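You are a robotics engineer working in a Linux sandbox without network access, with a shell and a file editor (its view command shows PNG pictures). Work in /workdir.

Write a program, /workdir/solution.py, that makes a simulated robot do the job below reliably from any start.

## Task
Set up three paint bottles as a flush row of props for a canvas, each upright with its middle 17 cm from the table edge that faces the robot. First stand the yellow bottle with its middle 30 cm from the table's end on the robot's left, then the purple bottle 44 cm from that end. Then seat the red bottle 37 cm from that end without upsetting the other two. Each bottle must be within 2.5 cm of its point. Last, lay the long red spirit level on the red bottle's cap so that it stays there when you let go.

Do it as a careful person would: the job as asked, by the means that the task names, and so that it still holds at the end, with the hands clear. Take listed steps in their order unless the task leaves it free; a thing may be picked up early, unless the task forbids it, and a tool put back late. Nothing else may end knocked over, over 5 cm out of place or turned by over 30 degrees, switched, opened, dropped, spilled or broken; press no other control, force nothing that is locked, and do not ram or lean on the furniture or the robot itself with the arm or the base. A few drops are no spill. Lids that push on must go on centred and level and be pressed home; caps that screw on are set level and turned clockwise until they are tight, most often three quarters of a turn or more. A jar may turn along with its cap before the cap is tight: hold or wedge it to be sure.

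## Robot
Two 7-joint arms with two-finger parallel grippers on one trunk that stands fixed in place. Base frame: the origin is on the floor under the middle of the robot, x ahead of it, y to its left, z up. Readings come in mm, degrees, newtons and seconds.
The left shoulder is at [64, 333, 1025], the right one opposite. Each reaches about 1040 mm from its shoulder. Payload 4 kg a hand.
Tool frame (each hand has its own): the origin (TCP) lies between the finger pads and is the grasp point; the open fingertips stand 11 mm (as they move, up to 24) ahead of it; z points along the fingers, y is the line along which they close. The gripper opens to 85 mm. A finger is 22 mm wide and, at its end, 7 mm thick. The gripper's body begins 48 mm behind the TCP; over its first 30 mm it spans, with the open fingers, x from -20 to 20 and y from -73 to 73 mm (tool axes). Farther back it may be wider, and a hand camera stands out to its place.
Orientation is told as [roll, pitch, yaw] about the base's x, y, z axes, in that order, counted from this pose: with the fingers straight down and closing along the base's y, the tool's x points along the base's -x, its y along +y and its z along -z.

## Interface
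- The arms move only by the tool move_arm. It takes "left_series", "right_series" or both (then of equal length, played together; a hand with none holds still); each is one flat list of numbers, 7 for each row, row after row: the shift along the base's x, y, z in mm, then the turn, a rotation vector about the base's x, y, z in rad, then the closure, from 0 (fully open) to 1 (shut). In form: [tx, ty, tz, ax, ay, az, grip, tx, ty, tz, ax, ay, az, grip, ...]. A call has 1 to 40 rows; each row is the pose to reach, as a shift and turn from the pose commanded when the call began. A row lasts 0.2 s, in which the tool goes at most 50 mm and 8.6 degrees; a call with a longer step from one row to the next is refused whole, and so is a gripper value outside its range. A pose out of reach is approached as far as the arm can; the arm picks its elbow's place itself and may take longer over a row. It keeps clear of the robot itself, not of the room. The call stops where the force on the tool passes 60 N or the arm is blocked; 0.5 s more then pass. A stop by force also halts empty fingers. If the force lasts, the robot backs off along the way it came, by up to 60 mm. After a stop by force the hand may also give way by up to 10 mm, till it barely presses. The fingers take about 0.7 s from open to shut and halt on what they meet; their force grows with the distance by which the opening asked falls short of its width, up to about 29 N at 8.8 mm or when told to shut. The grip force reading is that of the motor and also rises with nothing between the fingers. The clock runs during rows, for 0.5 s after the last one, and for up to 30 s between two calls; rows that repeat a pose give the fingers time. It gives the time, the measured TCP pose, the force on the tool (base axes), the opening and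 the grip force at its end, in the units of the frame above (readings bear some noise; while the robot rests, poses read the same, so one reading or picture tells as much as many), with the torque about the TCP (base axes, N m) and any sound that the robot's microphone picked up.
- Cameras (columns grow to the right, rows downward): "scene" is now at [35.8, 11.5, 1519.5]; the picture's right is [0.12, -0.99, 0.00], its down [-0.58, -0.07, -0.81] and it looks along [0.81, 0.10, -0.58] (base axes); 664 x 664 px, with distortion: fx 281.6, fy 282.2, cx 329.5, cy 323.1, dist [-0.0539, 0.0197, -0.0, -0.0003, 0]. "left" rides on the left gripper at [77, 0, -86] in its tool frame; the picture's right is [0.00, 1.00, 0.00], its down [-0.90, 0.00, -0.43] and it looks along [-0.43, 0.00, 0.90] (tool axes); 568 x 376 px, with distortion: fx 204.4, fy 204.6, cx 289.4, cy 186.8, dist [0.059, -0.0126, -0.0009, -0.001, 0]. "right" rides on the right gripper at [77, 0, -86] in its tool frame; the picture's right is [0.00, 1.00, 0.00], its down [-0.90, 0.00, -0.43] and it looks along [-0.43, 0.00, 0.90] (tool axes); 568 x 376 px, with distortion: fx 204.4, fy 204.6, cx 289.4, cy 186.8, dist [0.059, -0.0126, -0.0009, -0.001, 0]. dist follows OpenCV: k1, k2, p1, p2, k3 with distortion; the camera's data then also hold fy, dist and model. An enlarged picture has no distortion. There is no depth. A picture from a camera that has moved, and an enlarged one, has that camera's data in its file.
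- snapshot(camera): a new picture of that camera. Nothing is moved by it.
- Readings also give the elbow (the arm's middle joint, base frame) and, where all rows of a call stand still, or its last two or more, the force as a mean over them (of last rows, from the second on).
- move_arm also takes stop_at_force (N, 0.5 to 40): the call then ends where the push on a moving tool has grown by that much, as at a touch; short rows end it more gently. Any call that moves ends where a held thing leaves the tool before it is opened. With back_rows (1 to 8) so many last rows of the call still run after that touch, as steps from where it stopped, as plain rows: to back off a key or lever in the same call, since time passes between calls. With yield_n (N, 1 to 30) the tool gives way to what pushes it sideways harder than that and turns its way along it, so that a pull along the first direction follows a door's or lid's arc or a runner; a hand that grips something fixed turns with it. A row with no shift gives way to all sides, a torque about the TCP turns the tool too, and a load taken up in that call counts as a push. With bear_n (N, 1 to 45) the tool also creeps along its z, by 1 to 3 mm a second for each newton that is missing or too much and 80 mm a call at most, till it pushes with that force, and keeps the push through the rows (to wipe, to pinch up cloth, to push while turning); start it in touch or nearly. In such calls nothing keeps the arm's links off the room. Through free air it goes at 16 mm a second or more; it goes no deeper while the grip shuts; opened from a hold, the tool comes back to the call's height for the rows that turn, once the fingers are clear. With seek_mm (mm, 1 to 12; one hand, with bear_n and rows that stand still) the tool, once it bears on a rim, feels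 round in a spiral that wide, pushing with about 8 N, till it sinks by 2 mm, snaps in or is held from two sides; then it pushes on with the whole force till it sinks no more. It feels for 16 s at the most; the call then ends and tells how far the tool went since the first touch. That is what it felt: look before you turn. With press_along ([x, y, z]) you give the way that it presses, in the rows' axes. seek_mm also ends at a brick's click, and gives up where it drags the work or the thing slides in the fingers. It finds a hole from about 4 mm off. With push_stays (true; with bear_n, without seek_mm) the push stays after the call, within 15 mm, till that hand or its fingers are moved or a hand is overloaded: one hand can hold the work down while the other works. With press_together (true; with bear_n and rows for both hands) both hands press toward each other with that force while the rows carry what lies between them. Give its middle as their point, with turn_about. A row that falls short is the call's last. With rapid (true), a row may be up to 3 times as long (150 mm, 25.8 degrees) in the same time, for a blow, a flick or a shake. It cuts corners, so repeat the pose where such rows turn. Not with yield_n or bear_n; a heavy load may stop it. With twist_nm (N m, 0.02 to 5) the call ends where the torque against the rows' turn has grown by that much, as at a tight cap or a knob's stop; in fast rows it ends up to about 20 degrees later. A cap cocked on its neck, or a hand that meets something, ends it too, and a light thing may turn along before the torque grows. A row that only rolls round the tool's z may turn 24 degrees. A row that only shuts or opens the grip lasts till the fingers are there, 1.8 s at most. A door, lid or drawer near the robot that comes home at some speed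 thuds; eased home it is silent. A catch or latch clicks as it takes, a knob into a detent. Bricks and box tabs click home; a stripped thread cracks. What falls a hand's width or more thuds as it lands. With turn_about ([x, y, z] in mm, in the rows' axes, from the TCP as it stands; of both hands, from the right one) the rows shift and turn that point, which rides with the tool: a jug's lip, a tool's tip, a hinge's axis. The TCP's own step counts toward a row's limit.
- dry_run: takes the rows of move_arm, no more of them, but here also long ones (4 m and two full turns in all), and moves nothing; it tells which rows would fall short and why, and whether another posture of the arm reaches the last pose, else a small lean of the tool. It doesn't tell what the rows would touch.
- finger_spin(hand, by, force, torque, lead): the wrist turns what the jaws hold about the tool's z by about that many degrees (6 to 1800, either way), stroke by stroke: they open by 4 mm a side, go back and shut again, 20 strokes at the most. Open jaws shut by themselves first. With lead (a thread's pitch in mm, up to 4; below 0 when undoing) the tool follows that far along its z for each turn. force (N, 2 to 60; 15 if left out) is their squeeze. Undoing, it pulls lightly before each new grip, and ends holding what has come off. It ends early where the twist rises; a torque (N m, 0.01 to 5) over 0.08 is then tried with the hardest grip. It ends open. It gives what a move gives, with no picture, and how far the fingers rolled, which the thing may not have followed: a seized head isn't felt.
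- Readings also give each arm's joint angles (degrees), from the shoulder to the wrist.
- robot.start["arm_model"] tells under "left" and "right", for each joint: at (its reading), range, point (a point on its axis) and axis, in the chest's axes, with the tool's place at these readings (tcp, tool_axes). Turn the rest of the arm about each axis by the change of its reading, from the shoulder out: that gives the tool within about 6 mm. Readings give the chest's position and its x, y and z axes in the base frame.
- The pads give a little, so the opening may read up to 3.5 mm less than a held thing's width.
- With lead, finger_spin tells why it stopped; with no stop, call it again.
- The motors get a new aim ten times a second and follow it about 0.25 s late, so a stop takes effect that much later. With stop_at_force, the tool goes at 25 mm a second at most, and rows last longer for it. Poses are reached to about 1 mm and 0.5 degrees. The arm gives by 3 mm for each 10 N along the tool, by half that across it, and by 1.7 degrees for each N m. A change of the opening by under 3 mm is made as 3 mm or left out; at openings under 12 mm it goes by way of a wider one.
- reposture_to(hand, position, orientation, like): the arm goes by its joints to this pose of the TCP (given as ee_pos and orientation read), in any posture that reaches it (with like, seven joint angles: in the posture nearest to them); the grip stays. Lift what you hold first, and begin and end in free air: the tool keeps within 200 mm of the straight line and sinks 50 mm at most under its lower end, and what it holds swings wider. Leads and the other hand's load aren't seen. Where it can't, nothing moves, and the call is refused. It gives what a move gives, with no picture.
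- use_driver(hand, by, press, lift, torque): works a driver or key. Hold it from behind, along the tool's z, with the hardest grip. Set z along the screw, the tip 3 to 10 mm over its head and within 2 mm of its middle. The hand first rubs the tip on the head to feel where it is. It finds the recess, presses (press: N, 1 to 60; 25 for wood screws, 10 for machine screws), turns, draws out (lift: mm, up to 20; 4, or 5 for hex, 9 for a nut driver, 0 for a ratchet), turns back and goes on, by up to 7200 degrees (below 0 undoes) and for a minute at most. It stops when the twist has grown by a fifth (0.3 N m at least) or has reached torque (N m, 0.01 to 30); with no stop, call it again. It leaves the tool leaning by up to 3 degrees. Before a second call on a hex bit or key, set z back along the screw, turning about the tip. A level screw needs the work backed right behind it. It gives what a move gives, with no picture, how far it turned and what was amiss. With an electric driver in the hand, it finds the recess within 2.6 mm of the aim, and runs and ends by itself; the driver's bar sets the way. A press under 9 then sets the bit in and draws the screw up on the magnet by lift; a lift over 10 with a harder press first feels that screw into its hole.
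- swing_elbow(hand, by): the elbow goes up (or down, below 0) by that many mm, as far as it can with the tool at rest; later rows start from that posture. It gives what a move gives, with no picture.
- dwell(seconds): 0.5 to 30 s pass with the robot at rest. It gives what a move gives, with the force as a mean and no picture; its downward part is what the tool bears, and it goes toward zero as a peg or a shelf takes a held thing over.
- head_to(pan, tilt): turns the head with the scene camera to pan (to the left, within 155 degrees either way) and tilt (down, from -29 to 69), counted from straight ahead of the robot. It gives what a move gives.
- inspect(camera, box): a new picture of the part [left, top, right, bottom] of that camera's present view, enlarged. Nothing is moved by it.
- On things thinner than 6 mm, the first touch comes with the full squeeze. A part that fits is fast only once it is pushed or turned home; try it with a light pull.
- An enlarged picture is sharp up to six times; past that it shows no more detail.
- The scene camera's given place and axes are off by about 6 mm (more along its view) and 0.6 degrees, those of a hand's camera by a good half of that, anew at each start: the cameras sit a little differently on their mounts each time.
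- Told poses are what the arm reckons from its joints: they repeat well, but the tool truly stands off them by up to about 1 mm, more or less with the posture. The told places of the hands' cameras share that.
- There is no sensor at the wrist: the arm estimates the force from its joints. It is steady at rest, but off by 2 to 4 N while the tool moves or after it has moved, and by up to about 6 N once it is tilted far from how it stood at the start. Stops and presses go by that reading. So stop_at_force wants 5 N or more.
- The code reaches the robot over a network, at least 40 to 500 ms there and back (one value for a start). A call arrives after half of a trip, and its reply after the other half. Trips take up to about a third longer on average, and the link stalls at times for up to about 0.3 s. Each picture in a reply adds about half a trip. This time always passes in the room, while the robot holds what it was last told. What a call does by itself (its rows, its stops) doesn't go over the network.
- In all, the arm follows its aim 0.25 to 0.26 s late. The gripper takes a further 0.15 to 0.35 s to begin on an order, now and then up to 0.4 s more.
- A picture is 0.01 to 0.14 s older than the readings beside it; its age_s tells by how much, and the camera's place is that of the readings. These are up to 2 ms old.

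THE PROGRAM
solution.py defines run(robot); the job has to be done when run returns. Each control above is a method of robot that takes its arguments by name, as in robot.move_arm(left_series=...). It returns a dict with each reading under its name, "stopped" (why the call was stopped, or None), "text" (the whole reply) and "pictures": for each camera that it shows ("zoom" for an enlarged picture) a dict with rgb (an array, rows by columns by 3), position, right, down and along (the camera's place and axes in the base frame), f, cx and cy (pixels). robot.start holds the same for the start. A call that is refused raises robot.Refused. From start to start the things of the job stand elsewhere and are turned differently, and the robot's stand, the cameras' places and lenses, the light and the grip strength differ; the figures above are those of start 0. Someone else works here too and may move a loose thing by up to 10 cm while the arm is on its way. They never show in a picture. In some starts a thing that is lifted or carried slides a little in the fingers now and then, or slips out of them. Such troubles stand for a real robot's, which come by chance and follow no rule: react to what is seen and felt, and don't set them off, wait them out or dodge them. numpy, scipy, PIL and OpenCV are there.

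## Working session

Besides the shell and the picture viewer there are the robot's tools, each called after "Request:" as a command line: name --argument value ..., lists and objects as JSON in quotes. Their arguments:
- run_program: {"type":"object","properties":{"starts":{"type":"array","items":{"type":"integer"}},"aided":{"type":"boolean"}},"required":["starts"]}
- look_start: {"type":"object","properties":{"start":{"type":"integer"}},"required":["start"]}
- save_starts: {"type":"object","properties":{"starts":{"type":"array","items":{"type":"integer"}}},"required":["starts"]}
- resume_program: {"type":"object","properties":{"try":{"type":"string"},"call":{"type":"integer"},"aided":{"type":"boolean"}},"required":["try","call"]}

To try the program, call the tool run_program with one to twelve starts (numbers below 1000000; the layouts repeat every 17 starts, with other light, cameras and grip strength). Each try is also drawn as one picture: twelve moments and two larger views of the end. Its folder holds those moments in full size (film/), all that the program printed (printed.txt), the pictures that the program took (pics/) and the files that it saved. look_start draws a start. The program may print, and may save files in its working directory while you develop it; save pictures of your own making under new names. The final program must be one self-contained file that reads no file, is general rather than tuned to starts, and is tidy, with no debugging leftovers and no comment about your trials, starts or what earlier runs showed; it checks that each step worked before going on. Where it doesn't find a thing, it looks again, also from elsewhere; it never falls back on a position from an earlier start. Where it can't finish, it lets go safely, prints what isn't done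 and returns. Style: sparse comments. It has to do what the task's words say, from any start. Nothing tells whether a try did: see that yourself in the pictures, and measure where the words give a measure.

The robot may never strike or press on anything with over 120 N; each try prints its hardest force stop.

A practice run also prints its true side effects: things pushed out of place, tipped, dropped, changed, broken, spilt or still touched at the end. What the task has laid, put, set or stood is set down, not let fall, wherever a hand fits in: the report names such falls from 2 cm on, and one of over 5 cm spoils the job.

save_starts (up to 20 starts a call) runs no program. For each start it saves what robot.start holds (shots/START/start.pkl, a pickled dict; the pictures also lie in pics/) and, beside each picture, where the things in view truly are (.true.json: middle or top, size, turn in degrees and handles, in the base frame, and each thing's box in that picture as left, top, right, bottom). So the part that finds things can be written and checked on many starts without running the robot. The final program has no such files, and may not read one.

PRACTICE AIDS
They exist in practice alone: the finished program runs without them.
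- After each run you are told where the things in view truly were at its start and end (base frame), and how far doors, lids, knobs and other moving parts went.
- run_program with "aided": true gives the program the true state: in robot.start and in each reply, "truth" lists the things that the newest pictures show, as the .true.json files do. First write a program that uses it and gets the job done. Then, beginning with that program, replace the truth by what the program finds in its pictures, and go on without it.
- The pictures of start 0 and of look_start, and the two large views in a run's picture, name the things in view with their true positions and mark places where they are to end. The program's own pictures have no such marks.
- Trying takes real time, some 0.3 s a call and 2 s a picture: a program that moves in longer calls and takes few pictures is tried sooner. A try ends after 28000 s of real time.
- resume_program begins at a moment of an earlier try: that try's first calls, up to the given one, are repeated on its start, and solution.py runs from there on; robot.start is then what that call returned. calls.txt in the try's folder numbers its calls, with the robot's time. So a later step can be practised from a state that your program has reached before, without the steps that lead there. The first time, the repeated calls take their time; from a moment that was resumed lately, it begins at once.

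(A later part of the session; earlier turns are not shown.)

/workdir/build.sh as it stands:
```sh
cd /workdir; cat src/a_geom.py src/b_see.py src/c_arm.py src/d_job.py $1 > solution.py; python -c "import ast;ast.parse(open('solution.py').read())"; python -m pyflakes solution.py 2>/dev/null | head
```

```bash
cd /workdir && sh build.sh && md5sum solution.py solution_023.py && wc -l src/*.py && cat src/d_job.py
```

```text
9abce2b362cdee422bb737ed156296d9  solution.py
9abce2b362cdee422bb737ed156296d9  solution_023.py
  289 src/a_geom.py
  315 src/b_see.py
  198 src/c_arm.py
  561 src/d_job.py
   58 src/z_aided.py
   53 src/z_dev.py
   11 src/z_moved.py
    5 src/z_probe.py
   22 src/z_test.py
   14 src/z_trace.py
 1526 total


BOTTLE_LIFTS = (LIFT, 70, 85, 100, 145)
LEVEL_SHIFTS = (0, 12, -12, 24, -24, 36, -36)
OFF_CENTRE_SHIFTS = (70, -70, 110, -110, 150, -150)
BOTTLE_GRIPS = [*itertools.product((60, 68, 76, 84), range(44, 9, -4)), (84, 52), (84, 60)]
SPARE = 22
SAFE_DEPTHS = (78, 68, 55)
AWKWARD = 45

# One pick and place: the opening to come in with, the tool's poses at both ends and the heights to carry at.
Move = collections.namedtuple("Move", "hand opening pick end lifts")

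# `grip` is the thing's pose in the tool frame, `first_seen` the same as the hand's camera had it at the start;
# `trail` lists the tool's poses since then.
Load = collections.namedtuple("Load", "name grip first_seen trail")


def carried_along(pose, before, after):
    """The grasp `pose` of the thing `before`, slid and turned on the table to suit it as `after`."""
    if isinstance(after, Level):
        spin = wrap(after.heading - before.heading, 180)
    else:
        spin = 0 if after.upright else heading_of(after.pose.axes[:, 2]) - heading_of(before.pose.axes[:, 2])
    return Pose(after.middle, turn(UP, spin)) @ pose.moved(-before.middle)


def can_carry(move, thing, things):
    points = loaded_hand(thing, move.pick.inverse() @ thing.pose)
    return route(move.hand, move.pick.raised(move.lifts[0]), move.end, move.lifts, points, things) is not None


def bottle_grasp(foot, heading, pitch, height):
    return tool_pose(foot + height * UP - 12 * direction(heading), heading, pitch)


def best_bottle_grasp(hand, foot, pitch, height, opening, wish, margin, things):
    """The cost and pose of the best grasp of a bottle at `foot`, from about the heading `wish`."""
    best = (np.inf, None)
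    for off in sorted(range(-70, 71, 7), key=abs):
        pose = bottle_grasp(foot, wish + off, pitch, height)
        if abs(off) / 5 < best[0] and all(reachable(hand, p) for p in (pose, pose.raised(LIFT), pose.backed(95))):
            room = hand_clearance(opening, [pose, pose.backed(95)], things)
            cost = abs(off) / 5 + 2 * max(0, margin - room)
            if room > 2 and cost < best[0] and hand_clearance(FULL_OPENING, [pose.backed(95)], things) > 4:
                best = (cost, pose)
    return best


def lying_grasps(bottle, things):
    """Free grasps of a fallen bottle from above, as (hand, pose); those that suit it standing come first."""
    for lean, roll in itertools.product((30, 15, 42, 0, -15, -30, -45), (0, 18, -18)):
        pose = bottle.pose @ bottle_grasp(np.zeros(3), roll, lean, 62)
        path = [pose, pose.backed(95)]
        hands = [hand for hand in SIDE if all(reachable(hand, p) for p in path + [pose.raised(LIFT)])]
        if hands and hand_clearance(bottle.width + SPARE, path, things) > 2:
            yield from ((hand, pose) for hand in hands)


def can_be_raised(bottle, things):
    """Whether a bottle that lies like this is clear of `things` and has a grasp to stand it up by."""
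    _, pose = next(lying_grasps(bottle, things), (None, None))
    return (pose is not None and pose.axes[:, 2] @ bottle.pose.axes[:, 2] < -0.2
            and clearance(bottle.surface, [bottle.pose.raised(30)], things) > 20)


def level_grasps(level, things, shifts, handicap):
    """Free grasps of `level` as (cost, hand, pose), the best first."""
    found, centre = [], level.underside + (35 if level.upright else 27) * UP
    for heading, pitch, shift in itertools.product((level.heading, level.heading + 180), (62, 70, 78), shifts):
        pose = tool_pose(centre + shift * direction(heading), heading, pitch)
        path = [pose, pose.backed(95)]
        hands = [hand for hand in SIDE if twist(hand, pose) < 115 and all(reachable(hand, p) for p in path)]
        room = hand_clearance(level.width + SPARE, path, things) if hands else 0
        for hand in hands if room > 4 else ():
            cost = 2 * max(0, 16 - room) + abs(shift) / 3 + (pitch - 62) / 4 + twist(hand, pose) / 15
            found.append((cost + apart(pose.p, shoulder(hand)) / 100 + handicap[hand], hand, pose))
    return sorted(found, key=lambda grasp: grasp[0])


def level_move(level, hand, pick, underside, heading, lifts, things):
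    """The move that lays `level` at `underside` with the hand facing `heading`, or None if it isn't free."""
    spin = turn(UP, heading - facing(pick))
    end = Pose(underside + spin @ (pick.p - level.underside), spin @ pick.axes)
    move, way_out = Move(hand, level.width + SPARE, pick, end, lifts), [end, end.backed(95)]
    if (twist(hand, end) < 115 and all(reachable(hand, pose) for pose in way_out)
            and hand_clearance(level.width + 7, way_out, things) > 4 and can_carry(move, level, things)):
        return move
    return None


class Job:
    def __init__(self, robot):
        self.robot, self.arms = robot, Arms(robot)
        self.scene = Scene(robot, self.arms)
        self.things, self.others = self.scene.things, self.scene.others
        self.hand, self.load, self.surveyed, self.clearings = None, None, False, 0
        self.target, self.handicaps = None, {name: dict.fromkeys(SIDE, 0) for name in NAMES}

    @property
    def table(self):
        return self.scene.table

    @property
    def tool(self):
        return self.arms.pose(self.hand)

    @property
    def row(self):
        return {name: Bottle(Pose(self.table.goal(name))) for name in ROW}

    # Looking round

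    def lookout(self, hand, depth, along):
        height, pitch = (300, 65) if depth < 100 else (260, 50)
        pose = tool_pose(self.table.point(depth, along) + height * UP, self.table.heading, pitch)
        self.travel(hand, within_reach(hand, pose))
        return self.scene.hand_view(hand)

    def survey(self):
        """Find the table roughly from the head, measure it with the left hand's camera and note what is on it."""
        self.park()
        for pan, tilt in ((0, 42), (15, 48), (-10, 36)):
            wide = self.scene.head_view(pan, tilt)
            rough = find_table(wide, Table([500, 370, WORKTOP_HEIGHT], 0), 220, 20)
            if rough:
                break
        else:
            raise Trouble("the table's corner can't be seen")
        self.scene.table = rough
        views = [self.lookout("left", depth, along) for depth, along in ((170, 240), (15, 480), (15, 150))]
        far, near = (find_table(view, rough, 70, 5) for view in views[1:])
        if far and near:
            # Two views agree on the table's end only at the right height; a small mismatch is camera error.
            slopes = [near.coordinates(view.camera.p)[1] / (view.camera.p[2] - near.height) for view in views[1:]]
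            rise = near.coordinates(far.corner)[1] / (slopes[1] - slopes[0])
            rise -= np.clip(rise, -15, 15)
            near = find_table(views[2], Table(near.corner + rise * UP, near.heading), 70, 2)
        if near is None:
            raise Trouble("the table's corner can't be measured")
        self.scene.table, self.surveyed = near, True
        from_head = self.scene.update(wide)
        for view in views:
            self.scene.update(view)
        for view in [wide] + views:
            self.scene.note_bystanders(view)
        errors = [self.things[name].middle - seen.middle for name, seen in from_head.items() if seen]
        self.scene.head_offset = np.clip(np.median(errors or [np.zeros(3)], axis=0), -20, 20)

    def overview(self):
        """Find everything anew: from the head with the arms aside, then from elsewhere."""
        self.park()
        view = self.scene.head_view()
        self.scene.update(view, NAMES)
        self.scene.note_bystanders(view)
        for pan, tilt in ((-25, 45), (20, 48), (0, 30)):
            if self.scene.lost:
                self.scene.update(self.scene.head_view(pan, tilt), list(self.scene.lost))
        for hand, depth, along in (("left", 100, 200), ("left", 200, 370), ("right", 200, 480), ("right", 100, 700)):
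            if self.scene.lost:
                self.scene.update(self.lookout(hand, depth, along), list(self.scene.lost))

    # Moving the hands

    def overhead(self, hand, pose):
        return within_reach(hand, pose.raised(max(0, self.table.height + 240 - pose.p[2])))

    def travel(self, hand, goal):
        """Bring the empty hand to `goal`, over the things on the table; the other hand makes room."""
        if self.hand != hand:
            self.park()
        self.hand = hand
        start, opening, things = self.tool, self.arms.opening(hand), self.others()
        needed = min(40, *(hand_clearance(opening, [pose], things) for pose in (start, goal))) - 3
        if apart(start.p, goal.p) > 130 or hand_clearance(opening, [start, goal], things) < needed:
            for end in (start, goal):
                if end.steps_to(self.overhead(hand, end), 5, 5) > 1:
                    self.arms.move(hand, self.overhead(hand, end))
        self.arms.move(hand, goal, speed=30 if goal.p[2] < self.table.height + 240 else 45)

    def park(self):
        if self.hand:
            self.travel(self.hand, rest_pose(self.hand))
            self.arms.unfold(self.hand)
        self.hand = None

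    def come_down(self, hand, goal, name):
        """Bring the hand to `goal` before a thing; after a long way, look first and give up if things have moved."""
        if self.hand != hand or apart(self.tool.p, goal.p) > 130:
            expected = self.things[name].middle
            self.travel(hand, self.overhead(hand, goal))
            self.scene.look(hand)
            if (name in self.scene.lost or apart(self.things[name].middle, expected) > 25
                    or hand_clearance(self.arms.opening(hand), [self.tool, goal], self.others()) < 0):
                return False
        self.travel(hand, goal)
        return True

    def approach(self, name, move):
        """Close in on a thing while watching it; False if things have moved and a new plan is needed."""
        hand, opening, pose = move[:3]
        self.target, seen = name, self.things[name]
        if self.arms.wound_up(hand):
            self.park()
        if not self.come_down(hand, pose.backed(95), name):
            return False
        for back, leeway in ((55, 25), (0, 8)):
            before, planned, seen = seen, pose, self.scene.look(hand, name)
            if seen is None:
                self.scene.miss(name)
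                raise Trouble(f"the {name} isn't where it was")
            self.things[name], pose = seen, carried_along(planned, before, seen)
            if (planned.steps_to(pose, leeway, leeway) > 1 or seen.upright != before.upright
                    or hand_clearance(opening, [self.tool, pose], self.others(name)) < 1):
                if not back:
                    self.arms.move(hand, self.tool.backed(40), speed=20)
                return False
            if back:
                self.arms.fingers(hand, opening)
            self.arms.move(hand, pose.backed(back), speed=15)
        return True

    def take(self, name):
        thing = self.things[name]
        self.arms.grip(self.hand, thing.width)
        grip = self.tool.inverse() @ thing.pose
        grip.p[1] -= (self.tool.inverse().place(thing.middle))[1]
        seen = self.tool.inverse() @ fit_held(self.scene.hand_view(self.hand), name, self.tool, self.tool @ grip)
        agrees = np.linalg.norm(seen.place(thing.mark) - grip.place(thing.mark)) < 8
        self.load = Load(name, grip, seen if agrees else grip, [self.tool])

    def carry(self, *path, speed=25):
        for pose in path:
            self.arms.move(self.hand, pose, speed=speed)
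            self.load.trail.append(pose)

    def see_load(self):
        """The held thing's present pose and how far it has slid in the fingers."""
        name, grip, first_seen, _ = self.load
        tool, view, thing = self.tool, self.scene.hand_view(self.hand), self.things[name]
        pose = fit_held(view, name, tool, tool @ grip) @ first_seen.inverse() @ grip
        view.ignore(pose.place(thing.surface))
        self.scene.update(view, held=name)
        return pose, np.linalg.norm(pose.place(thing.mark) - (tool @ grip).place(thing.mark))

    def check_load(self):
        pose, slide = self.see_load()
        if slide > 13 or (self.load.name == "level" and abs(pose.axes[2, 0]) > 0.08):
            raise Trouble(f"the {self.load.name} slid in the fingers")

    def draw_in(self, points):
        """Bring a load that hangs near the table's edge farther over the table, if there is room."""
        for depth in SAFE_DEPTHS:
            missing = depth - self.table.coordinates(self.tool.p)[0]
            inner = self.tool.moved(missing * self.table.inward)
            if missing > 8 and clearance(points, [self.tool, inner], self.others(self.load.name)) > 10:
                return self.carry(inner, speed=20)

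    def fetch(self, name, move):
        """Take a thing to above the end of `move`, no higher than is needed; False if a new plan is needed."""
        if not self.approach(name, move):
            return False
        self.take(name)
        self.carry(self.tool.raised(move.lifts[0]), speed=20)
        self.check_load()
        points = loaded_hand(self.things[name], self.load.grip)
        if move.lifts[0] >= LIFT:
            self.draw_in(points)
        path = route(self.hand, self.tool, move.end, move.lifts, points, self.others(name), slack=10)
        if path is None:
            raise Trouble(f"no free way to carry the {name}")
        if path[0].p[2] > self.tool.p[2] + 10:
            self.carry(path[0])
            self.check_load()
        self.carry(*path[1:])
        return True

    def transfer(self, name, move):
        rest = move.end @ move.pick.inverse() @ self.things[name].pose
        if self.fetch(name, move):
            self.check_load()
            self.put(move.end, rest)

    def lower(self, height):
        """Lower the load until it bears; returns how far above `height` the tool is then, None if it doesn't."""
        for attempt, force in enumerate((6.0, 7.0, 8.0, 9.0)):
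            before = self.tool.p[2]
            if not self.arms.touch(self.hand, (height - 14 - before) * UP, force):
                return None
            early = self.tool.p[2] - height
            if early < 4 or (attempt and before - self.tool.p[2] < 2):
                return early
        return None

    def set_down(self, height):
        """True if the load comes to rest with the tool at `height`, or as much higher as it has slid."""
        early = self.lower(height)
        return early is not None and (early < 14 or early < self.see_load()[1] + 12)

    def let_go(self, rest):
        """Open the fingers and back away from the load, which stays at the pose `rest`."""
        name, pose = self.load.name, self.tool
        thing, things = self.things[name], self.others(name)
        self.arms.fingers(self.hand, thing.width + 7)
        self.things[name], self.load = type(thing)(rest, 10.0), None
        way_out = [pose, pose.backed(95)]
        for extra in (24, 16):
            if hand_clearance(thing.width + extra, way_out, things) > 8:
                self.arms.fingers(self.hand, min(FULL_OPENING, thing.width + extra))
                break
        self.arms.move(self.hand, way_out[-1], speed=15)

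    def put(self, end, rest):
        """Set the load down with the tool at `end`, where it comes to lie at the pose `rest`, and check that."""
        name = self.load.name
        if not self.set_down(end.p[2]):
            raise Trouble(f"the {name} doesn't come to rest as it should")
        self.let_go(rest)
        self.arms.wait(1.0)
        if self.scene.look(self.hand, name) is None:
            self.scene.lost.add(name)

    def put_back(self):
        """Set the load down where there is room: right below, or else where it was taken."""
        name, grip, _, trail = self.load
        height = trail[0].p[2]
        way_down = [self.tool, self.tool.raised(height - self.tool.p[2])]
        room = clearance(loaded_hand(self.things[name], grip), way_down, self.others(name))
        if room < 2 or not self.set_down(height):
            while len(trail) > 1:
                self.arms.move(self.hand, trail[-1].raised(15), speed=25)
                trail.pop()
            early = self.lower(height)
            if early is None or early > 65:
                raise Trouble(f"the {name} can't be set down")
        self.let_go(self.tool.raised(height - self.tool.p[2]) @ grip)

    def free_hand(self):
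        """After trouble: set down what is still held, and open the fingers only on a thing that is borne."""
        self.arms.wait(1.0)
        filled = self.hand and self.arms.closure[self.hand] == 1 and self.arms.opening(self.hand) > 10
        self.arms.held_width = self.arms.opening(self.hand) if filled else None
        if self.load:
            name = self.load.name
            if filled:
                self.put_back()
            self.scene.lost.add(name)
        elif filled:
            self.arms.fingers(self.hand, self.arms.opening(self.hand) + 16)
        self.load = None

    # Bottles

    def plan_bottle(self, name, goal, things):
        """The best move that takes a standing bottle to `goal`, or None."""
        if any(thing.distance(goal + Bottle.surface).min() < 8 for thing in things):
            return None
        foot, best = self.things[name].pose.p, (np.inf, None)
        for opening, (height, pitch), hand in itertools.product((FULL_OPENING, 66), BOTTLE_GRIPS, SIDE):
            cost = (apart(foot, shoulder(hand)) / 25 - 3 * (hand == self.hand) + self.handicaps[name][hand]
                    + abs(44 - pitch) / 4 + (height - 60) / 3 + (FULL_OPENING - opening) / 1.5)
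            if cost >= best[0]:
                continue
            radial = [heading_of(p - shoulder(hand)) for p in (foot, goal)]
            pick = best_bottle_grasp(hand, foot, pitch, height, opening, radial[0], 16, things)
            if cost + pick[0] >= best[0]:
                continue
            wish = self.table.heading + 7 * round((radial[1] - self.table.heading) / 14)
            put = best_bottle_grasp(hand, goal, pitch, height, Bottle.width + 7, wish, 9, things)
            if cost + pick[0] + put[0] < best[0]:
                best = (cost + pick[0] + put[0], Move(hand, opening, pick[1], put[1], BOTTLE_LIFTS))
        return best[1]

    def free_spots(self, name, room):
        """Places on the table's front strip with `room` around them, the nearest to the bottle first."""
        spots = [self.table.point(*at) for at in itertools.product((70, 170, 270), range(130, 640, 80))]
        spots = [p for p in spots if all(thing.distance(p[None] + 30 * UP)[0] > room for thing in self.others(name))]
        return sorted(spots, key=lambda p: apart(p, self.things[name].middle))

    def plan_aside(self, name):
        """A move that stands a bottle well clear of the row and of all else, or None."""
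        spots = [spot for spot in self.free_spots(name, 80) if apart(spot, self.things[name].middle) > 40
                 and all(apart(spot, bottle.middle) > 110 for bottle in self.row.values())]
        return next(filter(None, (self.plan_bottle(name, spot, self.others(name)) for spot in spots[:4])), None)

    def raise_bottle(self, name):
        """Stand a fallen bottle up; failing that, lay it nearer and turned so that the next grasp can."""
        self.park()
        bottle, things = self.things[name], self.others(name) + [self.table]
        grasps, spots = list(lying_grasps(bottle, things)), self.free_spots(name, 65)
        standing = [Pose(spot, turn(UP, self.table.heading + a)) for spot in spots[:8] for a in (0, 30, -30, 60, -60)]
        turned = [Bottle(lying(spot + BOTTLE_RADIUS * UP, self.table.heading + a))
                  for spot in spots for a in (90, -90, 60, -60) if self.table.coordinates(spot)[0] < 200]
        for rests in (standing, [new.pose for new in turned if can_be_raised(new, things)]):
            for (hand, pick), rest in itertools.product(grasps, rests):
                end = rest @ bottle.pose.inverse() @ pick
                move, way_out = Move(hand, bottle.width + SPARE, pick, end, BOTTLE_LIFTS), [end, end.backed(95)]
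                way = [self.overhead(hand, pick.backed(95)), pick.backed(95), pick, pick.raised(LIFT), end.raised(LIFT)]
                if (all(reachable(hand, pose) for pose in way_out) and twist(hand, end) < 115
                        and hand_clearance(Bottle.width + 7, way_out, things) > 4
                        and can_carry(move, bottle, things) and self.arms.can_follow(hand, way + way_out)):
                    return self.transfer(name, move)
        raise Trouble(f"the fallen {name} bottle can't be taken")

    def stand_bottle(self, name):
        """Take a bottle to its place in the row, or first move what is in the way."""
        goal = self.table.goal(name)
        move = self.plan_bottle(name, goal, self.others(name))
        if move:
            return self.transfer(name, move)
        for other in NAMES:
            if other != name and self.plan_bottle(name, goal, self.others(name, other)):
                if self.clear_away(other):
                    return
        raise Trouble(f"no free grasp for the {name} bottle")

    # Level

    def plan_balance(self, level, cap, things):
        """The cost and the move that lay `level` across the row, with its middle on `cap`."""
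        for cost, hand, pick in level_grasps(level, things, LEVEL_SHIFTS, self.handicaps["level"]):
            for off in (0, 10, 20, 30, 40):
                move = level_move(level, hand, pick, cap, self.table.heading - SIDE[hand] * off, (LIFT,), things)
                if move:
                    return cost, move
        return np.inf, None

    def is_handy(self, level):
        """Whether `level` lies clear of the row and will be easy to take once the row stands."""
        things = [*self.row.values(), *self.others(*NAMES)]
        return (clearance(level.surface, [level.pose], things) > 15
                and self.plan_balance(level, self.table.goal("red") + Bottle.mark, things)[0] < AWKWARD)

    def plan_shift(self):
        """A move that lays the level in a handy place near the table's front edge, or None."""
        level, things = self.things["level"], self.others("level")
        along = self.table.coordinates(level.middle)[1]
        grasps = level_grasps(level, things, LEVEL_SHIFTS + OFF_CENTRE_SHIFTS, self.handicaps["level"])[:10]
        places = [(self.table.heading + 90, depth, a)
                  for a in (np.clip(along, 250, 600), 370, 280, 480) for depth in (55, 40)]
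        places += [(level.heading, 60, along + a) for a in (0, -50, 50, -100, 100, -170, 170) if 100 < along + a < 650]
        for heading, depth, along in places:
            underside = self.table.point(depth, along)
            new = Level(resting(underside, heading, 0 if level.upright else 90))
            if (apart(underside, level.middle) > 15 and clearance(new.surface, [new.pose], things) > 15
                    and self.is_handy(new)):
                for _, hand, pick in grasps:
                    lifts = (15, BOTTLE_HEIGHT + LIFT) if apart(pick.p, level.middle) < 50 else (2,)
                    put = facing(pick) + wrap(heading - facing(pick), 180)
                    move = level_move(level, hand, pick, underside, put, lifts, things)
                    if move:
                        return move
        return None

    def straighten_level(self):
        """Tilt the hand till the held level lies level; returns it as it then hangs."""
        pose, _ = self.see_load()
        swing = np.degrees(np.arcsin(pose.axes[2, 0])) * np.sign(pose.axes[:, 0] @ self.tool.axes[:, 2])
        if abs(swing) > 4:
            self.carry(Pose(self.tool.p, turn(self.tool.axes[:, 1], -swing) @ self.tool.axes), speed=12)
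            pose, _ = self.see_load()
        return Level(pose)

    def balance_level(self):
        cap = self.things["red"].pose.place(Bottle.mark)
        _, move = self.plan_balance(self.things["level"], cap, self.others("level"))
        if move is None and not self.clear_away("level"):
            raise Trouble("no free grasp for the level")
        if move and self.fetch("level", move):
            level = self.straighten_level()
            if self.undone() != ["level"]:
                raise Trouble("a bottle has left the row")
            gap = self.things["red"].pose.place(Bottle.mark) - level.underside
            end = self.tool.moved(gap)
            self.carry(end.raised(-gap[2]), speed=12)
            self.put(end, level.pose.moved(gap))

    # The order of work

    def is_placed(self, name, tolerance):
        bottle = self.things[name]
        error = apart(bottle.middle, self.table.goal(name))
        return name not in self.scene.lost and bottle.upright and error < tolerance

    def undone(self):
        if any(name not in self.things for name in NAMES):
            return [*ROW, "level"]
        if self.scene.level_is_up():
            return [name for name in ROW if not self.is_placed(name, 20)]
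        return [name for name in ROW if not self.is_placed(name, 12)] + ["level"]

    def can_wait(self, name):
        """Whether a thing can still be taken from where it is once the bottles before it stand."""
        if name == "level":
            return self.is_handy(self.things[name])
        earlier = [self.row[other] for other in itertools.takewhile(lambda other: other != name, ROW)]
        return self.plan_bottle(name, self.table.goal(name), earlier + self.others(*NAMES)) is not None

    def clear_away(self, name):
        """Move a thing to where it is in nobody's way; False if there is no such move."""
        move = self.plan_shift() if name == "level" else self.plan_aside(name)
        if move:
            self.clearings += 1
            self.transfer(name, move)
        return move is not None

    def step(self):
        """Do the next thing that is due; True once all is done and seen to hold with the hands clear."""
        if not self.surveyed:
            self.survey()
        if self.scene.lost:
            self.overview()
        if self.scene.lost:
            raise Trouble("not found: " + ", ".join(sorted(self.scene.lost)))
        due, fallen = self.undone(), [name for name in ROW if not self.things[name].upright]
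        if not due:
            self.scene.lost.add("level")
            self.overview()
            return not self.undone()
        if due[0] == "level":
            self.balance_level()
        elif self.scene.level_is_up():
            if not self.clear_away("level"):
                raise Trouble("the level can't be taken off again")
        elif fallen:
            self.raise_bottle(fallen[0])
        elif self.clearings > 5 or not any(not self.can_wait(name) and self.clear_away(name) for name in due[1:]):
            self.stand_bottle(due[0])
        return False

    def attempt(self, *actions):
        """Run the actions in turn; returns the last one's result, or None after trouble."""
        try:
            return [action() for action in actions][-1] or False
        except (Trouble, self.robot.Refused) as trouble:
            print("Trouble:", trouble)
            return None

    def recover(self):
        """Free the hand and look again; the more often a hand fails with a thing, the sooner the other one tries."""
        if self.hand and self.target:
            self.handicaps[self.target][self.hand] += 4
        self.free_hand()
        if self.surveyed:
            self.overview()

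    def do(self):
        for hand in SIDE:
            self.attempt(lambda: self.arms.unfold(hand))
        results = [False]
        while not results[-1] and len(results) < 45 and results.count(None) < 14:
            results.append(self.attempt(*[self.recover] * (results[-1] is None), self.step))
        if not results[-1]:
            self.attempt(self.free_hand, self.park)


def run(robot):
    job = Job(robot)
    job.do()
    undone = job.undone()
    print("Not done: " + ", ".join(undone) if undone else "The three bottles stand and the level lies on the red cap.")
```

```bash
cd /workdir && cat t_lean_fn.py && cat t_lean.py && cat src/z_probe.py && cat src/z_dev.py
```

```text
def fit_lean(view, name, pinch, height):
    """The axis of a bottle that is pinched at `pinch`, `height` above the table, and stands on its foot."""
    def leaning(d):
        axes = Rotation.from_rotvec([d[0], d[1], 0], degrees=True).as_matrix()
        return Pose(pinch + [d[2], d[3], 0] - height * axes[:, 2], axes)

    def score(d):
        pose = leaning(d)
        body = view.shown(pose, BODY_SHAPE)
        return match(view, name, pose).score + W * (body["cap"] + body[name]) - P * np.hypot(d[2], d[3])
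    starts = [np.array([x, y, 0, 0]) for x, y in ((0, 0), (15, 0), (-15, 0), (0, 15), (0, -15))]
    best = max((start + climb(lambda d: score(start + d), (5, 5, 3, 3), 3) for start in starts), key=score)
    return leaning(best).axes[:, 2]


from replay import *
from ev_fit import frames
exec(open('t_lean_fn.py').read())
def cases():
    out=[]
    p,st=pickle.load(open('runs/026_start218/probe.pkl','rb'))
    tool=Pose(st['left_ee_pos'],Rotation.from_euler('xyz',st['left_orientation'],degrees=True).as_matrix()@TOOL_AT_ZERO)
    o=pickle.load(open('runs/025_start218/v018.pkl','rb'))['offsets']
    d=dict(pic=p,cam='left',tool=(tool.p,tool.axes),opening=st['left_gripper_width'],offsets=o)
    out.append(('probe','yellow',d,tool.p+12*direction(facing(tool)),21))
    for r in sorted(glob.glob('runs/009*')+glob.glob('runs/01[1289]*')+glob.glob('runs/022*')):
        for name,f0,fs in frames(r):
            if name=='level' or not fs: continue
            d0=pickle.load(open(f0,'rb')); t=scene(d0,Table(*d0['table'])).things[name]; t0=Pose(*d0['tool'])
            if not t.upright: continue
            f=fs[-1]; d=pickle.load(open(f,'rb')); tool=Pose(*d['tool']); L=d['last'].get(FULL[name])
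            if L and L[0][2]<965 and tool.p[2]-t0.p[2]>20: out.append((f[5:-4],name,d,tool.p+12*direction(facing(tool)),L[2]))
    return out
def one(c):
    global W,P
    tag,name,d,pinch,tilt=c; v=mk(d); r=[]
    for W,P in ((0,0),(0,15),(0.2,15)):
        a=fit_lean(v,name,pinch,pinch[2]-900); r.append(np.degrees(np.arcsin(a[:2])))
    return tag,name,round(pinch[2]-900),tilt,*r
if __name__=='__main__':
    import multiprocessing as mp
    with mp.Pool(2) as p:
        for r in p.imap(one,cases()): print(*r)
def run(robot):
    import pickle
    r=robot.snapshot(camera='left'); d=robot.dwell(seconds=0.5)
    print([ (t['centre'],t['yaw'],t['tilt']) for t in r['truth'] if 'yellow' in t['name']], d['left_ee_pos'],d['left_orientation'],d['left_gripper_width'],d['left_ft_force'])
    pickle.dump((r['pictures']['left'],{k:v for k,v in d.items() if k!='pictures'}),open('probe.pkl','wb'))


import pickle,time as _time
LOG=None
def log(*a):
    global LOG
    LOG=LOG or open('log.txt','w'); print(*a,file=LOG,flush=True)
TN={'yellow paint bottle':'yellow','violet paint bottle':'purple','red paint bottle':'red','spirit level':'level'}
class Spy:
    def __init__(s,robot): s.r=robot; s.start=robot.start; s.Refused=robot.Refused; s.n=0; s.last={}; s.truth=robot.start.get('truth'); s.job=None
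    def __getattr__(s,k):
        f=getattr(s.r,k)
        def g(**kw):
            r=f(**kw); s.n+=1; s.truth=r.get('truth')
            if k=='dry_run': log(s.n,k,r['text'][:200]); return r
            if 'clock' in r and k not in('snapshot','inspect','head_to'):
                h=kw.get('hand') or ('right' if 'right_series' in kw else 'left' if 'left_series' in kw else s.job.hand or 'left')
                log(s.n,k,h,r['clock'],r[h+'_ee_pos'],r[h+'_orientation'],'w',r[h+'_gripper_width'],'F',r[h+'_ft_force'],'J',[round(j) for j in r[h+'_joint angles']],(r['stopped'] or '')[:80],[l for l in r['text'].split('\n') if 'sound' in l or 'short' in l or 'heard' in l] or '')
            for t in s.truth or []:
                if t['name'] in TN:
                    v=(t['centre'],t['yaw'],t['tilt'])
                    if s.last.get(t['name'])!=v: log('      T',TN[t['name']],*v)
                    s.last[t['name']]=v
            if k in('snapshot','inspect'):
                cam='zoom' if k=='inspect' else kw['camera']; j=s.job; h=cam if cam in SIDE else 'left'
                log(s.n,k,cam)
                pickle.dump(dict(tag='',cam=cam,pic=r['pictures'][cam],truth=r.get('truth'),last=dict(s.last),tool=(j.arms.pose(h).p,j.arms.pose(h).axes),opening=j.arms.opening(h),table=None if j.table is None else (j.table.corner,j.table.heading),things={n:(type(t).__name__,t.pose.p,t.pose.axes,t.doubt) for n,t in j.things.items()},lost=set(j.scene.lost),offsets={k:list(v) for k,v in j.scene.camera_offsets.items()},load=j.load and j.load.name),open(f'v{s.n:03d}.pkl','wb'))
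            return r
        return g
def _r(v): return np.round(v,1).tolist()
def _wrap(cls,name,after=None):
    f=getattr(cls,name)
    def g(s,*a,**k):
        if after is None: log('>>',name,[x for x in a if isinstance(x,(str,int,float))])
        r=f(s,*a,**k)
        if after: after(s,r,*a)
        return r
    setattr(cls,name,g)
for _n in ('overview','stand_bottle','clear_away','balance_level','put_back','free_hand','take','raise_bottle','put'): _wrap(Job,_n)
def _f(s,r,view,name,th):
    if r or name in s.lost or th: log('      see',name,'thorough' if th else '',(_r(r.middle),'up' if r.upright else 'LYING',round(r.doubt)) if r else None,'LOST' if name in s.lost else '','belief',_r(s.things[name].middle) if name in s.things else None)
_wrap(Scene,'follow',_f)
_wrap(Job,'see_load',lambda s,r:log('      load slide %.1f'%r[1],'mid',_r(type(s.things[s.load.name])(r[0]).middle)))
_wrap(Job,'survey',lambda s,r:(log('TABLE',_r(s.table.corner),round(s.table.heading,2),_r(s.scene.camera_offsets['left']),{n:_r(t.middle) for n,t in s.things.items()})))
_print=print
def print(*a,**k):
    _print(*a,**k)
    if not k: log('PRINT',*a)
_Job=Job
def Job(robot):
    spy=Spy(robot)
    if 'scene' not in (robot.start.get('pictures') or {}): spy.start=dict(robot.dwell(seconds=0.5),pictures=robot.snapshot(camera='scene')['pictures'])
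    spy.job=_Job(spy); return spy.job
```

```bash
cd /workdir && cat src/a_geom.py src/c_arm.py
```

```text
"""Stand three paint bottles in a row and balance a spirit level on the middle one."""
import collections
import itertools

import cv2
import numpy as np
from scipy.spatial.transform import Rotation

UP = np.array([0.0, 0.0, 1.0])
TOOL_AT_ZERO = np.diag([-1.0, 1.0, -1.0])
SIDE = {"left": 1, "right": -1}
FULL_OPENING = 85.0
WORKTOP_HEIGHT = 900.0
LIFT = 45.0

ROW_DEPTH = 170.0
ROW = {"yellow": 300.0, "purple": 440.0, "red": 370.0}
FINGER_ROOM = {"yellow": -6.0, "purple": 6.0, "red": 0.0}
NAMES = ("level", *ROW)

BOTTLE_RADIUS, BOTTLE_HEIGHT, CAP_RADIUS = 24.5, 126.0, 14.7
LEVEL_HALF = np.array([225.0, 11.0, 26.0])


class Trouble(Exception):
    """A step failed and may be tried again after a new look."""


def unit(v):
    return v / np.linalg.norm(v)


def direction(heading):
    return np.array([np.cos(np.radians(heading)), np.sin(np.radians(heading)), 0.0])


def heading_of(v):
    return np.degrees(np.arctan2(v[1], v[0]))


def wrap(angle, period=360.0):
    return (angle + period / 2) % period - period / 2


def turn(axis, degrees):
    return Rotation.from_rotvec(np.radians(degrees) * np.asarray(axis, float)).as_matrix()


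def apart(a, b):
    return float(np.hypot(*(a - b)[:2]))


class Pose:
    def __init__(self, p, axes=np.eye(3)):
        self.p, self.axes = np.array(p, float), np.array(axes, float)

    def __matmul__(self, other):
        return Pose(self.place(other.p), self.axes @ other.axes)

    def inverse(self):
        return Pose(-self.p @ self.axes, self.axes.T)

    def place(self, points):
        return np.asarray(points, float) @ self.axes.T + self.p

    def local(self, points):
        return (points - self.p) @ self.axes

    def moved(self, shift):
        return Pose(self.p + shift, self.axes)

    def raised(self, height):
        return self.moved(height * UP)

    def backed(self, distance):
        return self.moved(-distance * self.axes[:, 2])

    def turn_to(self, other):
        return Rotation.from_matrix(other.axes @ self.axes.T).as_rotvec()

    def toward(self, other, share):
        spin = Rotation.from_rotvec(share * self.turn_to(other)).as_matrix()
        return Pose(self.p + share * (other.p - self.p), spin @ self.axes)

    def steps_to(self, other, mm, degrees):
        count = max(np.linalg.norm(other.p - self.p) / mm,
                    np.degrees(np.linalg.norm(self.turn_to(other))) / degrees)
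        return max(1, int(np.ceil(count)))


def tool_pose(p, heading, pitch):
    """Fingers point `pitch` degrees below `heading` and close sideways; the camera is on top."""
    z = np.cos(np.radians(pitch)) * direction(heading) - np.sin(np.radians(pitch)) * UP
    y = direction(heading - 90)
    return Pose(p, np.column_stack([np.cross(y, z), y, z]))


def ring(radius, height, count=16):
    a = np.linspace(0, 2 * np.pi, count, endpoint=False)
    return np.column_stack([radius * np.cos(a), radius * np.sin(a), np.full(count, float(height))])


def lattice(xs, ys, zs):
    return np.array(list(itertools.product(xs, ys, zs)), float)


def hand_parts(opening):
    """Convex pieces of the hand, as points in the tool frame. The two fingertips come first."""
    half = opening / 2
    joint = -77.5 + np.sqrt(57.5 ** 2 - (half - 5.5) ** 2)
    tip = joint + 44.5

    def link(side, width, outline):
        corners = np.array(outline + outline[:1], float)
        edge = np.vstack([np.linspace(a, b, 4, endpoint=False) for a, b in zip(corners, corners[1:])])
        return np.array([(x, side * y, z) for x in (-width, 0, width) for y, z in edge])

    outlines = [(11, [(half, tip), (half + 7.5, tip), (half + 13, joint + 6), (half, joint + 6)]),
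                (14, [(half + 2, joint + 4), (half + 28, joint - 1), (half + 31, joint - 8), (68, -80), (30, -88)]),
                (20, [(half + 2, joint), (half + 13, joint + 2), (20, -78), (7, -75)])]
    parts = [link(side, width, outline) for width, outline in outlines for side in (-1, 1)]
    parts.append(lattice((-20, 0, 20), (-18, -6, 6, 18), (-48, -75)))
    parts.append(np.vstack([ring(40, z) for z in (-78, -100, -120)]))
    parts.append(np.vstack([ring(48, z) for z in range(-140, -341, -25)]))
    parts.append(lattice((-60, -45), (-22, 0, 22), (-124, -104, -84)))
    parts.append(lattice((55, 100), (-22, 0, 22), (-110, -72)))
    parts.append(lattice((45, 78), (-50, 0, 50), (-150, -122)))
    return parts


def shoulder(hand):
    return np.array([60.0, 330.0 * SIDE[hand], 1025.0])


def facing(pose):
    return heading_of(pose.axes[:, 1]) + 90


def twist(hand, pose):
    return abs(wrap(facing(pose) - heading_of(pose.p - shoulder(hand))))


def reachable(hand, pose, slack=0):
    return 310 - slack < np.linalg.norm(pose.backed(310).p - shoulder(hand)) < 716 + slack


def within_reach(hand, pose):
    """`pose`, drawn in toward the shoulder if it is too far off."""
    while not reachable(hand, pose) and apart(pose.p, shoulder(hand)) > 500:
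        pose = pose.moved(-10 * direction(heading_of(pose.p - shoulder(hand))))
    return pose


def box_distance(excess):
    return np.linalg.norm(np.maximum(excess, 0), axis=-1) + np.minimum(excess.max(axis=-1), 0)


class Bottle:
    """The frame's origin is the middle of the foot; z runs to the cap."""
    width, span = 2 * BOTTLE_RADIUS, 120
    mark = BOTTLE_HEIGHT * UP
    surface = np.vstack([ring(BOTTLE_RADIUS, h) for h in (0, 23, 46, 69, 92)] + [ring(15, 110), ring(15, 126)])

    def __init__(self, pose, doubt=0.0):
        self.pose, self.doubt = pose, doubt

    @property
    def middle(self):
        return self.pose.place([0, 0, 62])

    @property
    def upright(self):
        return self.pose.axes[2, 2] > 0.9

    def distance(self, points):
        q = self.pose.local(points)
        radial, height = np.hypot(q[:, 0], q[:, 1]), q[:, 2]
        pieces = [np.column_stack([radial - r, np.abs(height - top / 2) - top / 2])
                  for r, top in ((BOTTLE_RADIUS, 93), (20, 100), (15, BOTTLE_HEIGHT))]
        return np.min([box_distance(piece) for piece in pieces], axis=0)


class Level:
    """The frame's origin is the level's middle; x runs along it, z to the vial's notch."""
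    mark, span = 16 * UP, 280
    surface = lattice(np.linspace(-225, 225, 31), (-11, 11), (-26, 0, 26))

    def __init__(self, pose, doubt=0.0):
        self.pose, self.doubt = pose, doubt

    @property
    def middle(self):
        return self.pose.p

    @property
    def upright(self):
        return abs(self.pose.axes[2, 2]) > 0.7

    @property
    def width(self):
        return 2 * LEVEL_HALF[1 if self.upright else 2]

    @property
    def half_height(self):
        return LEVEL_HALF[2 if self.upright else 1]

    @property
    def heading(self):
        return heading_of(self.pose.axes[:, 0])

    @property
    def underside(self):
        return self.middle - self.half_height * UP

    def distance(self, points):
        return box_distance(np.abs(self.pose.local(points)) - LEVEL_HALF)


class Table:
    span = np.inf

    def __init__(self, corner, heading):
        self.corner, self.heading, self.height = np.array(corner, float), heading, corner[2]
        self.inward, self.rightward = direction(heading), direction(heading - 90)
        self.middle = self.goal("red")

    def point(self, depth, along):
        return self.corner + depth * self.inward + along * self.rightward

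    def coordinates(self, p):
        return (p - self.corner) @ self.inward, (p - self.corner) @ self.rightward

    def lies_behind(self, eye, p):
        """Whether the table top is the backdrop of `p` as seen from `eye`."""
        return p[2] < eye[2] and min(self.coordinates(eye + (p - eye) * (self.height - eye[2]) / (p - eye)[2])) > 40

    def goal(self, colour):
        return self.point(ROW_DEPTH, ROW[colour] + FINGER_ROOM[colour])

    def distance(self, points):
        return points[:, 2] - self.height


def subdivide(path, mm, degrees):
    poses = path[:1]
    for a, b in zip(path, path[1:]):
        count = a.steps_to(b, mm, degrees)
        poses += [a.toward(b, k / count) for k in range(1, count + 1)]
    return poses


def clearance(points, path, things):
    """Least distance from `things` of tool-frame `points` moved along the poses of `path`."""
    cloud = np.vstack([pose.place(points) for pose in subdivide(path, 12, 4)])
    least = 200.0
    for thing in things:
        near = cloud[np.abs(cloud - thing.middle).max(axis=1) < thing.span]
        if len(near):
            least = min(least, thing.distance(near).min())
    return least


def hand_clearance(opening, path, things):
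    return clearance(np.vstack(hand_parts(opening)), path, things)


def loaded_hand(thing, grip):
    """Tool-frame points of the hand and of `thing`, held at the pose `grip`."""
    return np.vstack(hand_parts(thing.width) + [grip.place(thing.surface)])


def route(hand, start, end, lifts, points, things, slack=0):
    """The lowest free way for `points` from the tool pose `start` to one of `lifts` above `end`, or None."""
    best = (0, None)
    for lift in lifts:
        over = end.raised(lift)
        first = within_reach(hand, start.raised(max(0, over.p[2] - start.p[2])))
        ends = min(clearance(points, [pose], things) for pose in (start, over))
        for detour in [[]] + [[over.moved(100 * direction(facing(end) + a))] for a in (0, 180, 40, -40)]:
            path = [start, first, *detour, over]
            if ends > 0 and all(reachable(hand, pose, slack) for pose in path[1:]):
                room = clearance(points, path, things)
                if room > np.clip(ends - 2, 8, 14):
                    return path[1:]
                if room > max(best[0], min(ends - 2, 6) - slack / 4):
                    best = (room, path[1:])
    return best[1]




REST_JOINTS = np.array([-42, 5, 0, 77, -8, 75, 21])


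class Arms:
    def __init__(self, robot):
        self.robot, self.state = robot, robot.start
        self.closure = dict.fromkeys(SIDE, 0.0)
        self.held_width = None

    def pose(self, hand):
        spin = Rotation.from_euler("xyz", self.state[hand + "_orientation"], degrees=True).as_matrix()
        return Pose(self.state[hand + "_ee_pos"], spin @ TOOL_AT_ZERO)

    def opening(self, hand):
        return self.state[hand + "_gripper_width"]

    def series(self, hand, poses):
        start = self.pose(hand)
        rows = [[*(pose.p - start.p), *start.turn_to(pose), self.closure[hand]] for pose in poses]
        return {hand + "_series": np.ravel(rows).tolist()}

    def can_follow(self, hand, path):
        poses = subdivide([self.pose(hand), *path], 400, 30)[1:]
        return len(poses) <= 40 and "fall short" not in self.robot.dry_run(**self.series(hand, poses))["text"]

    def play(self, hand, poses, **options):
        self.state = self.robot.move_arm(**self.series(hand, poses), **options)
        if self.held_width and self.opening(hand) < self.held_width - 7:
            raise Trouble("it slipped out of the fingers")
        return self.state["stopped"]

    def move(self, hand, *path, speed=40.0):
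        """Go through the poses of `path` on straight legs; `speed` is in mm a row."""
        for goal in path:
            for _ in range(4):
                start = self.pose(hand)
                count = start.steps_to(goal, speed / 1.5, min(8.0, speed / 4) / 1.5)
                shares = np.arange(1, count + 1) / count
                stopped = self.play(hand, [start.toward(goal, s * s * (3 - 2 * s)) for s in shares[:40]])
                if stopped:
                    raise Trouble(stopped.split(";")[0])
                if self.pose(hand).steps_to(goal, 4, 2) == 1:
                    break
            else:
                raise Trouble("the arm can't reach a pose")

    def touch(self, hand, shift, force):
        """Move slowly by `shift`; True if something was met on the way."""
        start = self.pose(hand)
        goal = start.moved(shift)
        count = min(40, start.steps_to(goal, 5, 8))
        return bool(self.play(hand, [start.toward(goal, (k + 1) / count) for k in range(count)], stop_at_force=force))

    def wait(self, seconds):
        self.state = self.robot.dwell(seconds=seconds)

    def fingers(self, hand, opening):
        self.closure[hand] = float(np.clip(1 - opening / FULL_OPENING, 0, 1))
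        self.held_width = None
        self.play(hand, [self.pose(hand)])

    def grip(self, hand, width):
        self.fingers(hand, 0)
        if abs(self.opening(hand) - width + 1) > 5:
            raise Trouble(f"the fingers closed to {self.opening(hand)} mm, not on {width} mm")
        self.held_width = self.opening(hand)

    def wound_up(self, hand):
        joints = self.state[hand + "_joint angles"]
        return abs(joints[2]) > 45 or abs(joints[4]) > 75

    def unfold(self, hand):
        """Go to the rest pose in a posture that is far from the joints' limits."""
        pose = rest_pose(hand)
        angles = Rotation.from_matrix(pose.axes @ TOOL_AT_ZERO).as_euler("xyz", degrees=True)
        for share in (1, 0.5, 1, 0.3, 0.6, 1):
            like = share * REST_JOINTS + (1 - share) * np.array(self.state[hand + "_joint angles"])
            self.state = self.robot.reposture_to(hand=hand, position=pose.p.tolist(), orientation=angles.tolist(),
                                                 like=like.tolist())
            if share == 1 and not self.wound_up(hand):
                break


def rest_pose(hand):
    return tool_pose([440, 600 * SIDE[hand], 1210], 20 * SIDE[hand], 65)


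class Scene:
    """Where the table and the things are believed to be, and the looks that keep this up to date."""

    def __init__(self, robot, arms):
        self.robot, self.arms = robot, arms
        self.table, self.things, self.lost, self.mirages = None, {}, set(NAMES), []
        self.camera_offsets, self.head_offset = {hand: [] for hand in SIDE}, np.zeros(3)

    def others(self, *names):
        return [thing for name, thing in self.things.items() if name not in names]

    def hand_view(self, hand):
        picture = self.robot.snapshot(camera=hand)["pictures"][hand]
        tool, opening, offsets = self.arms.pose(hand), self.arms.opening(hand), self.camera_offsets[hand]
        if opening > FULL_OPENING - 2 and len(offsets) < 5 and self.table.lies_behind(picture["position"], tool.p):
            offset = camera_offset(View(picture, 0), tool, opening)
            offsets += [] if offset is None else [offset]
        if offsets:
            picture = dict(picture, position=picture["position"] + tool.axes @ np.median(offsets, axis=0))
        return View(picture, 0.01, [tool.place(part) for part in hand_parts(opening)[:8]])

    def head_view(self, pan=0, tilt=42):
        self.robot.head_to(pan=pan, tilt=tilt)
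        lens = self.robot.start["pictures"]["scene"]
        box = [int(lens[centre] + side * 0.62 * lens["f"]) for side in (-1, 1) for centre in ("cx", "cy")]
        picture = self.robot.inspect(camera="scene", box=box)["pictures"]["zoom"]
        return View(dict(picture, position=picture["position"] + self.head_offset), 0.025)

    def note(self, name, new):
        old = self.things.get(name)
        if (old is None or name in self.lost or new.doubt <= old.doubt or new.upright != old.upright
                or np.linalg.norm(new.middle - old.middle) > new.doubt + old.doubt):
            self.things[name] = new
        self.lost.discard(name)

    def miss(self, name):
        """A close look found nothing; a distant sighting at that place is not to be believed again."""
        self.lost.add(name)
        if self.things[name].doubt > 12:
            self.mirages.append((name, self.things[name].middle))

    def is_aloft(self, thing):
        return isinstance(thing, Level) and thing.middle[2] > self.table.height + 100

    def level_is_up(self):
        return "level" not in self.lost and self.is_aloft(self.things["level"])

    def is_hidden(self, view, name):
        if name == "red" and self.is_aloft(self.things.get("level")):
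            return True
        ray = np.linspace(view.camera.p, self.things[name].middle + 25 * UP, 200)
        return any(thing.distance(ray).min() < 12 for thing in self.others(name))

    def is_credible(self, name, thing):
        if self.is_aloft(thing):
            return apart(thing.middle, self.things["red"].middle) < 12 + thing.doubt
        return thing.doubt < 12 or all(other != name or apart(p, thing.middle) > 25 for other, p in self.mirages)

    def guesses(self, view, name, fallen):
        if name == "level":
            return level_guesses(view, self.table, (0, 90, -90) if fallen else (0,))
        return standing_guesses(view, self.table, name, 3) + (lying_guesses(view, self.table, name) if fallen else [])

    def find(self, view, name, guesses):
        found = sightings(view, self.table, name, guesses)
        return next((thing for thing in found if self.is_credible(name, thing)), None)

    def follow(self, view, name, thorough):
        """Find a thing in `view` and return it. Only a thorough search also tries it as fallen over."""
        old = self.things.get(name)
        new = old and self.find(view, name, [old.pose])
        hidden = name not in self.lost and self.is_hidden(view, name)
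        gone = old and not new and not hidden and match(view, name, old.pose).absent
        if gone:
            self.lost.add(name)
        # From one viewpoint, the level on the cap can pass for one that lies farther off on the table.
        if (thorough or name in self.lost) and not hidden and (gone or not self.is_aloft(old)):
            guesses = self.guesses(view, name, thorough)
            if new and name not in self.lost:
                guesses = [pose for pose in guesses if apart(pose.p, new.middle) < new.span]
            new = self.find(view, name, guesses + ([new.pose] if new else []))
        if new:
            self.note(name, new)
        return new

    def update(self, view, thorough=(), held=None):
        found = {}
        for name in NAMES:
            if name != held:
                found[name] = self.follow(view, name, name in thorough)
                if name == "level" and name in self.things:
                    view.ignore((found[name] or self.things[name]).pose.place(BAR_SHAPE), "red")
        return found

    def note_bystanders(self, view):
        for guess in standing_guesses(view, self.table, "other", 6):
            for bottle in sightings(view, self.table, "other", [guess]):
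                same = [name for name, thing in self.things.items() if apart(thing.middle, bottle.middle) < 45]
                if not any(name in NAMES for name in same):
                    self.note(same[0] if same else f"bystander {len(self.things)}", bottle)

    def look(self, hand, target=None):
        """Update from the hand's camera, and from the head's if something has gone; returns `target` if seen."""
        view = self.hand_view(hand)
        found = self.update(view, [target])
        self.note_bystanders(view)
        if self.lost:
            self.update(self.head_view())
        return found.get(target)
```

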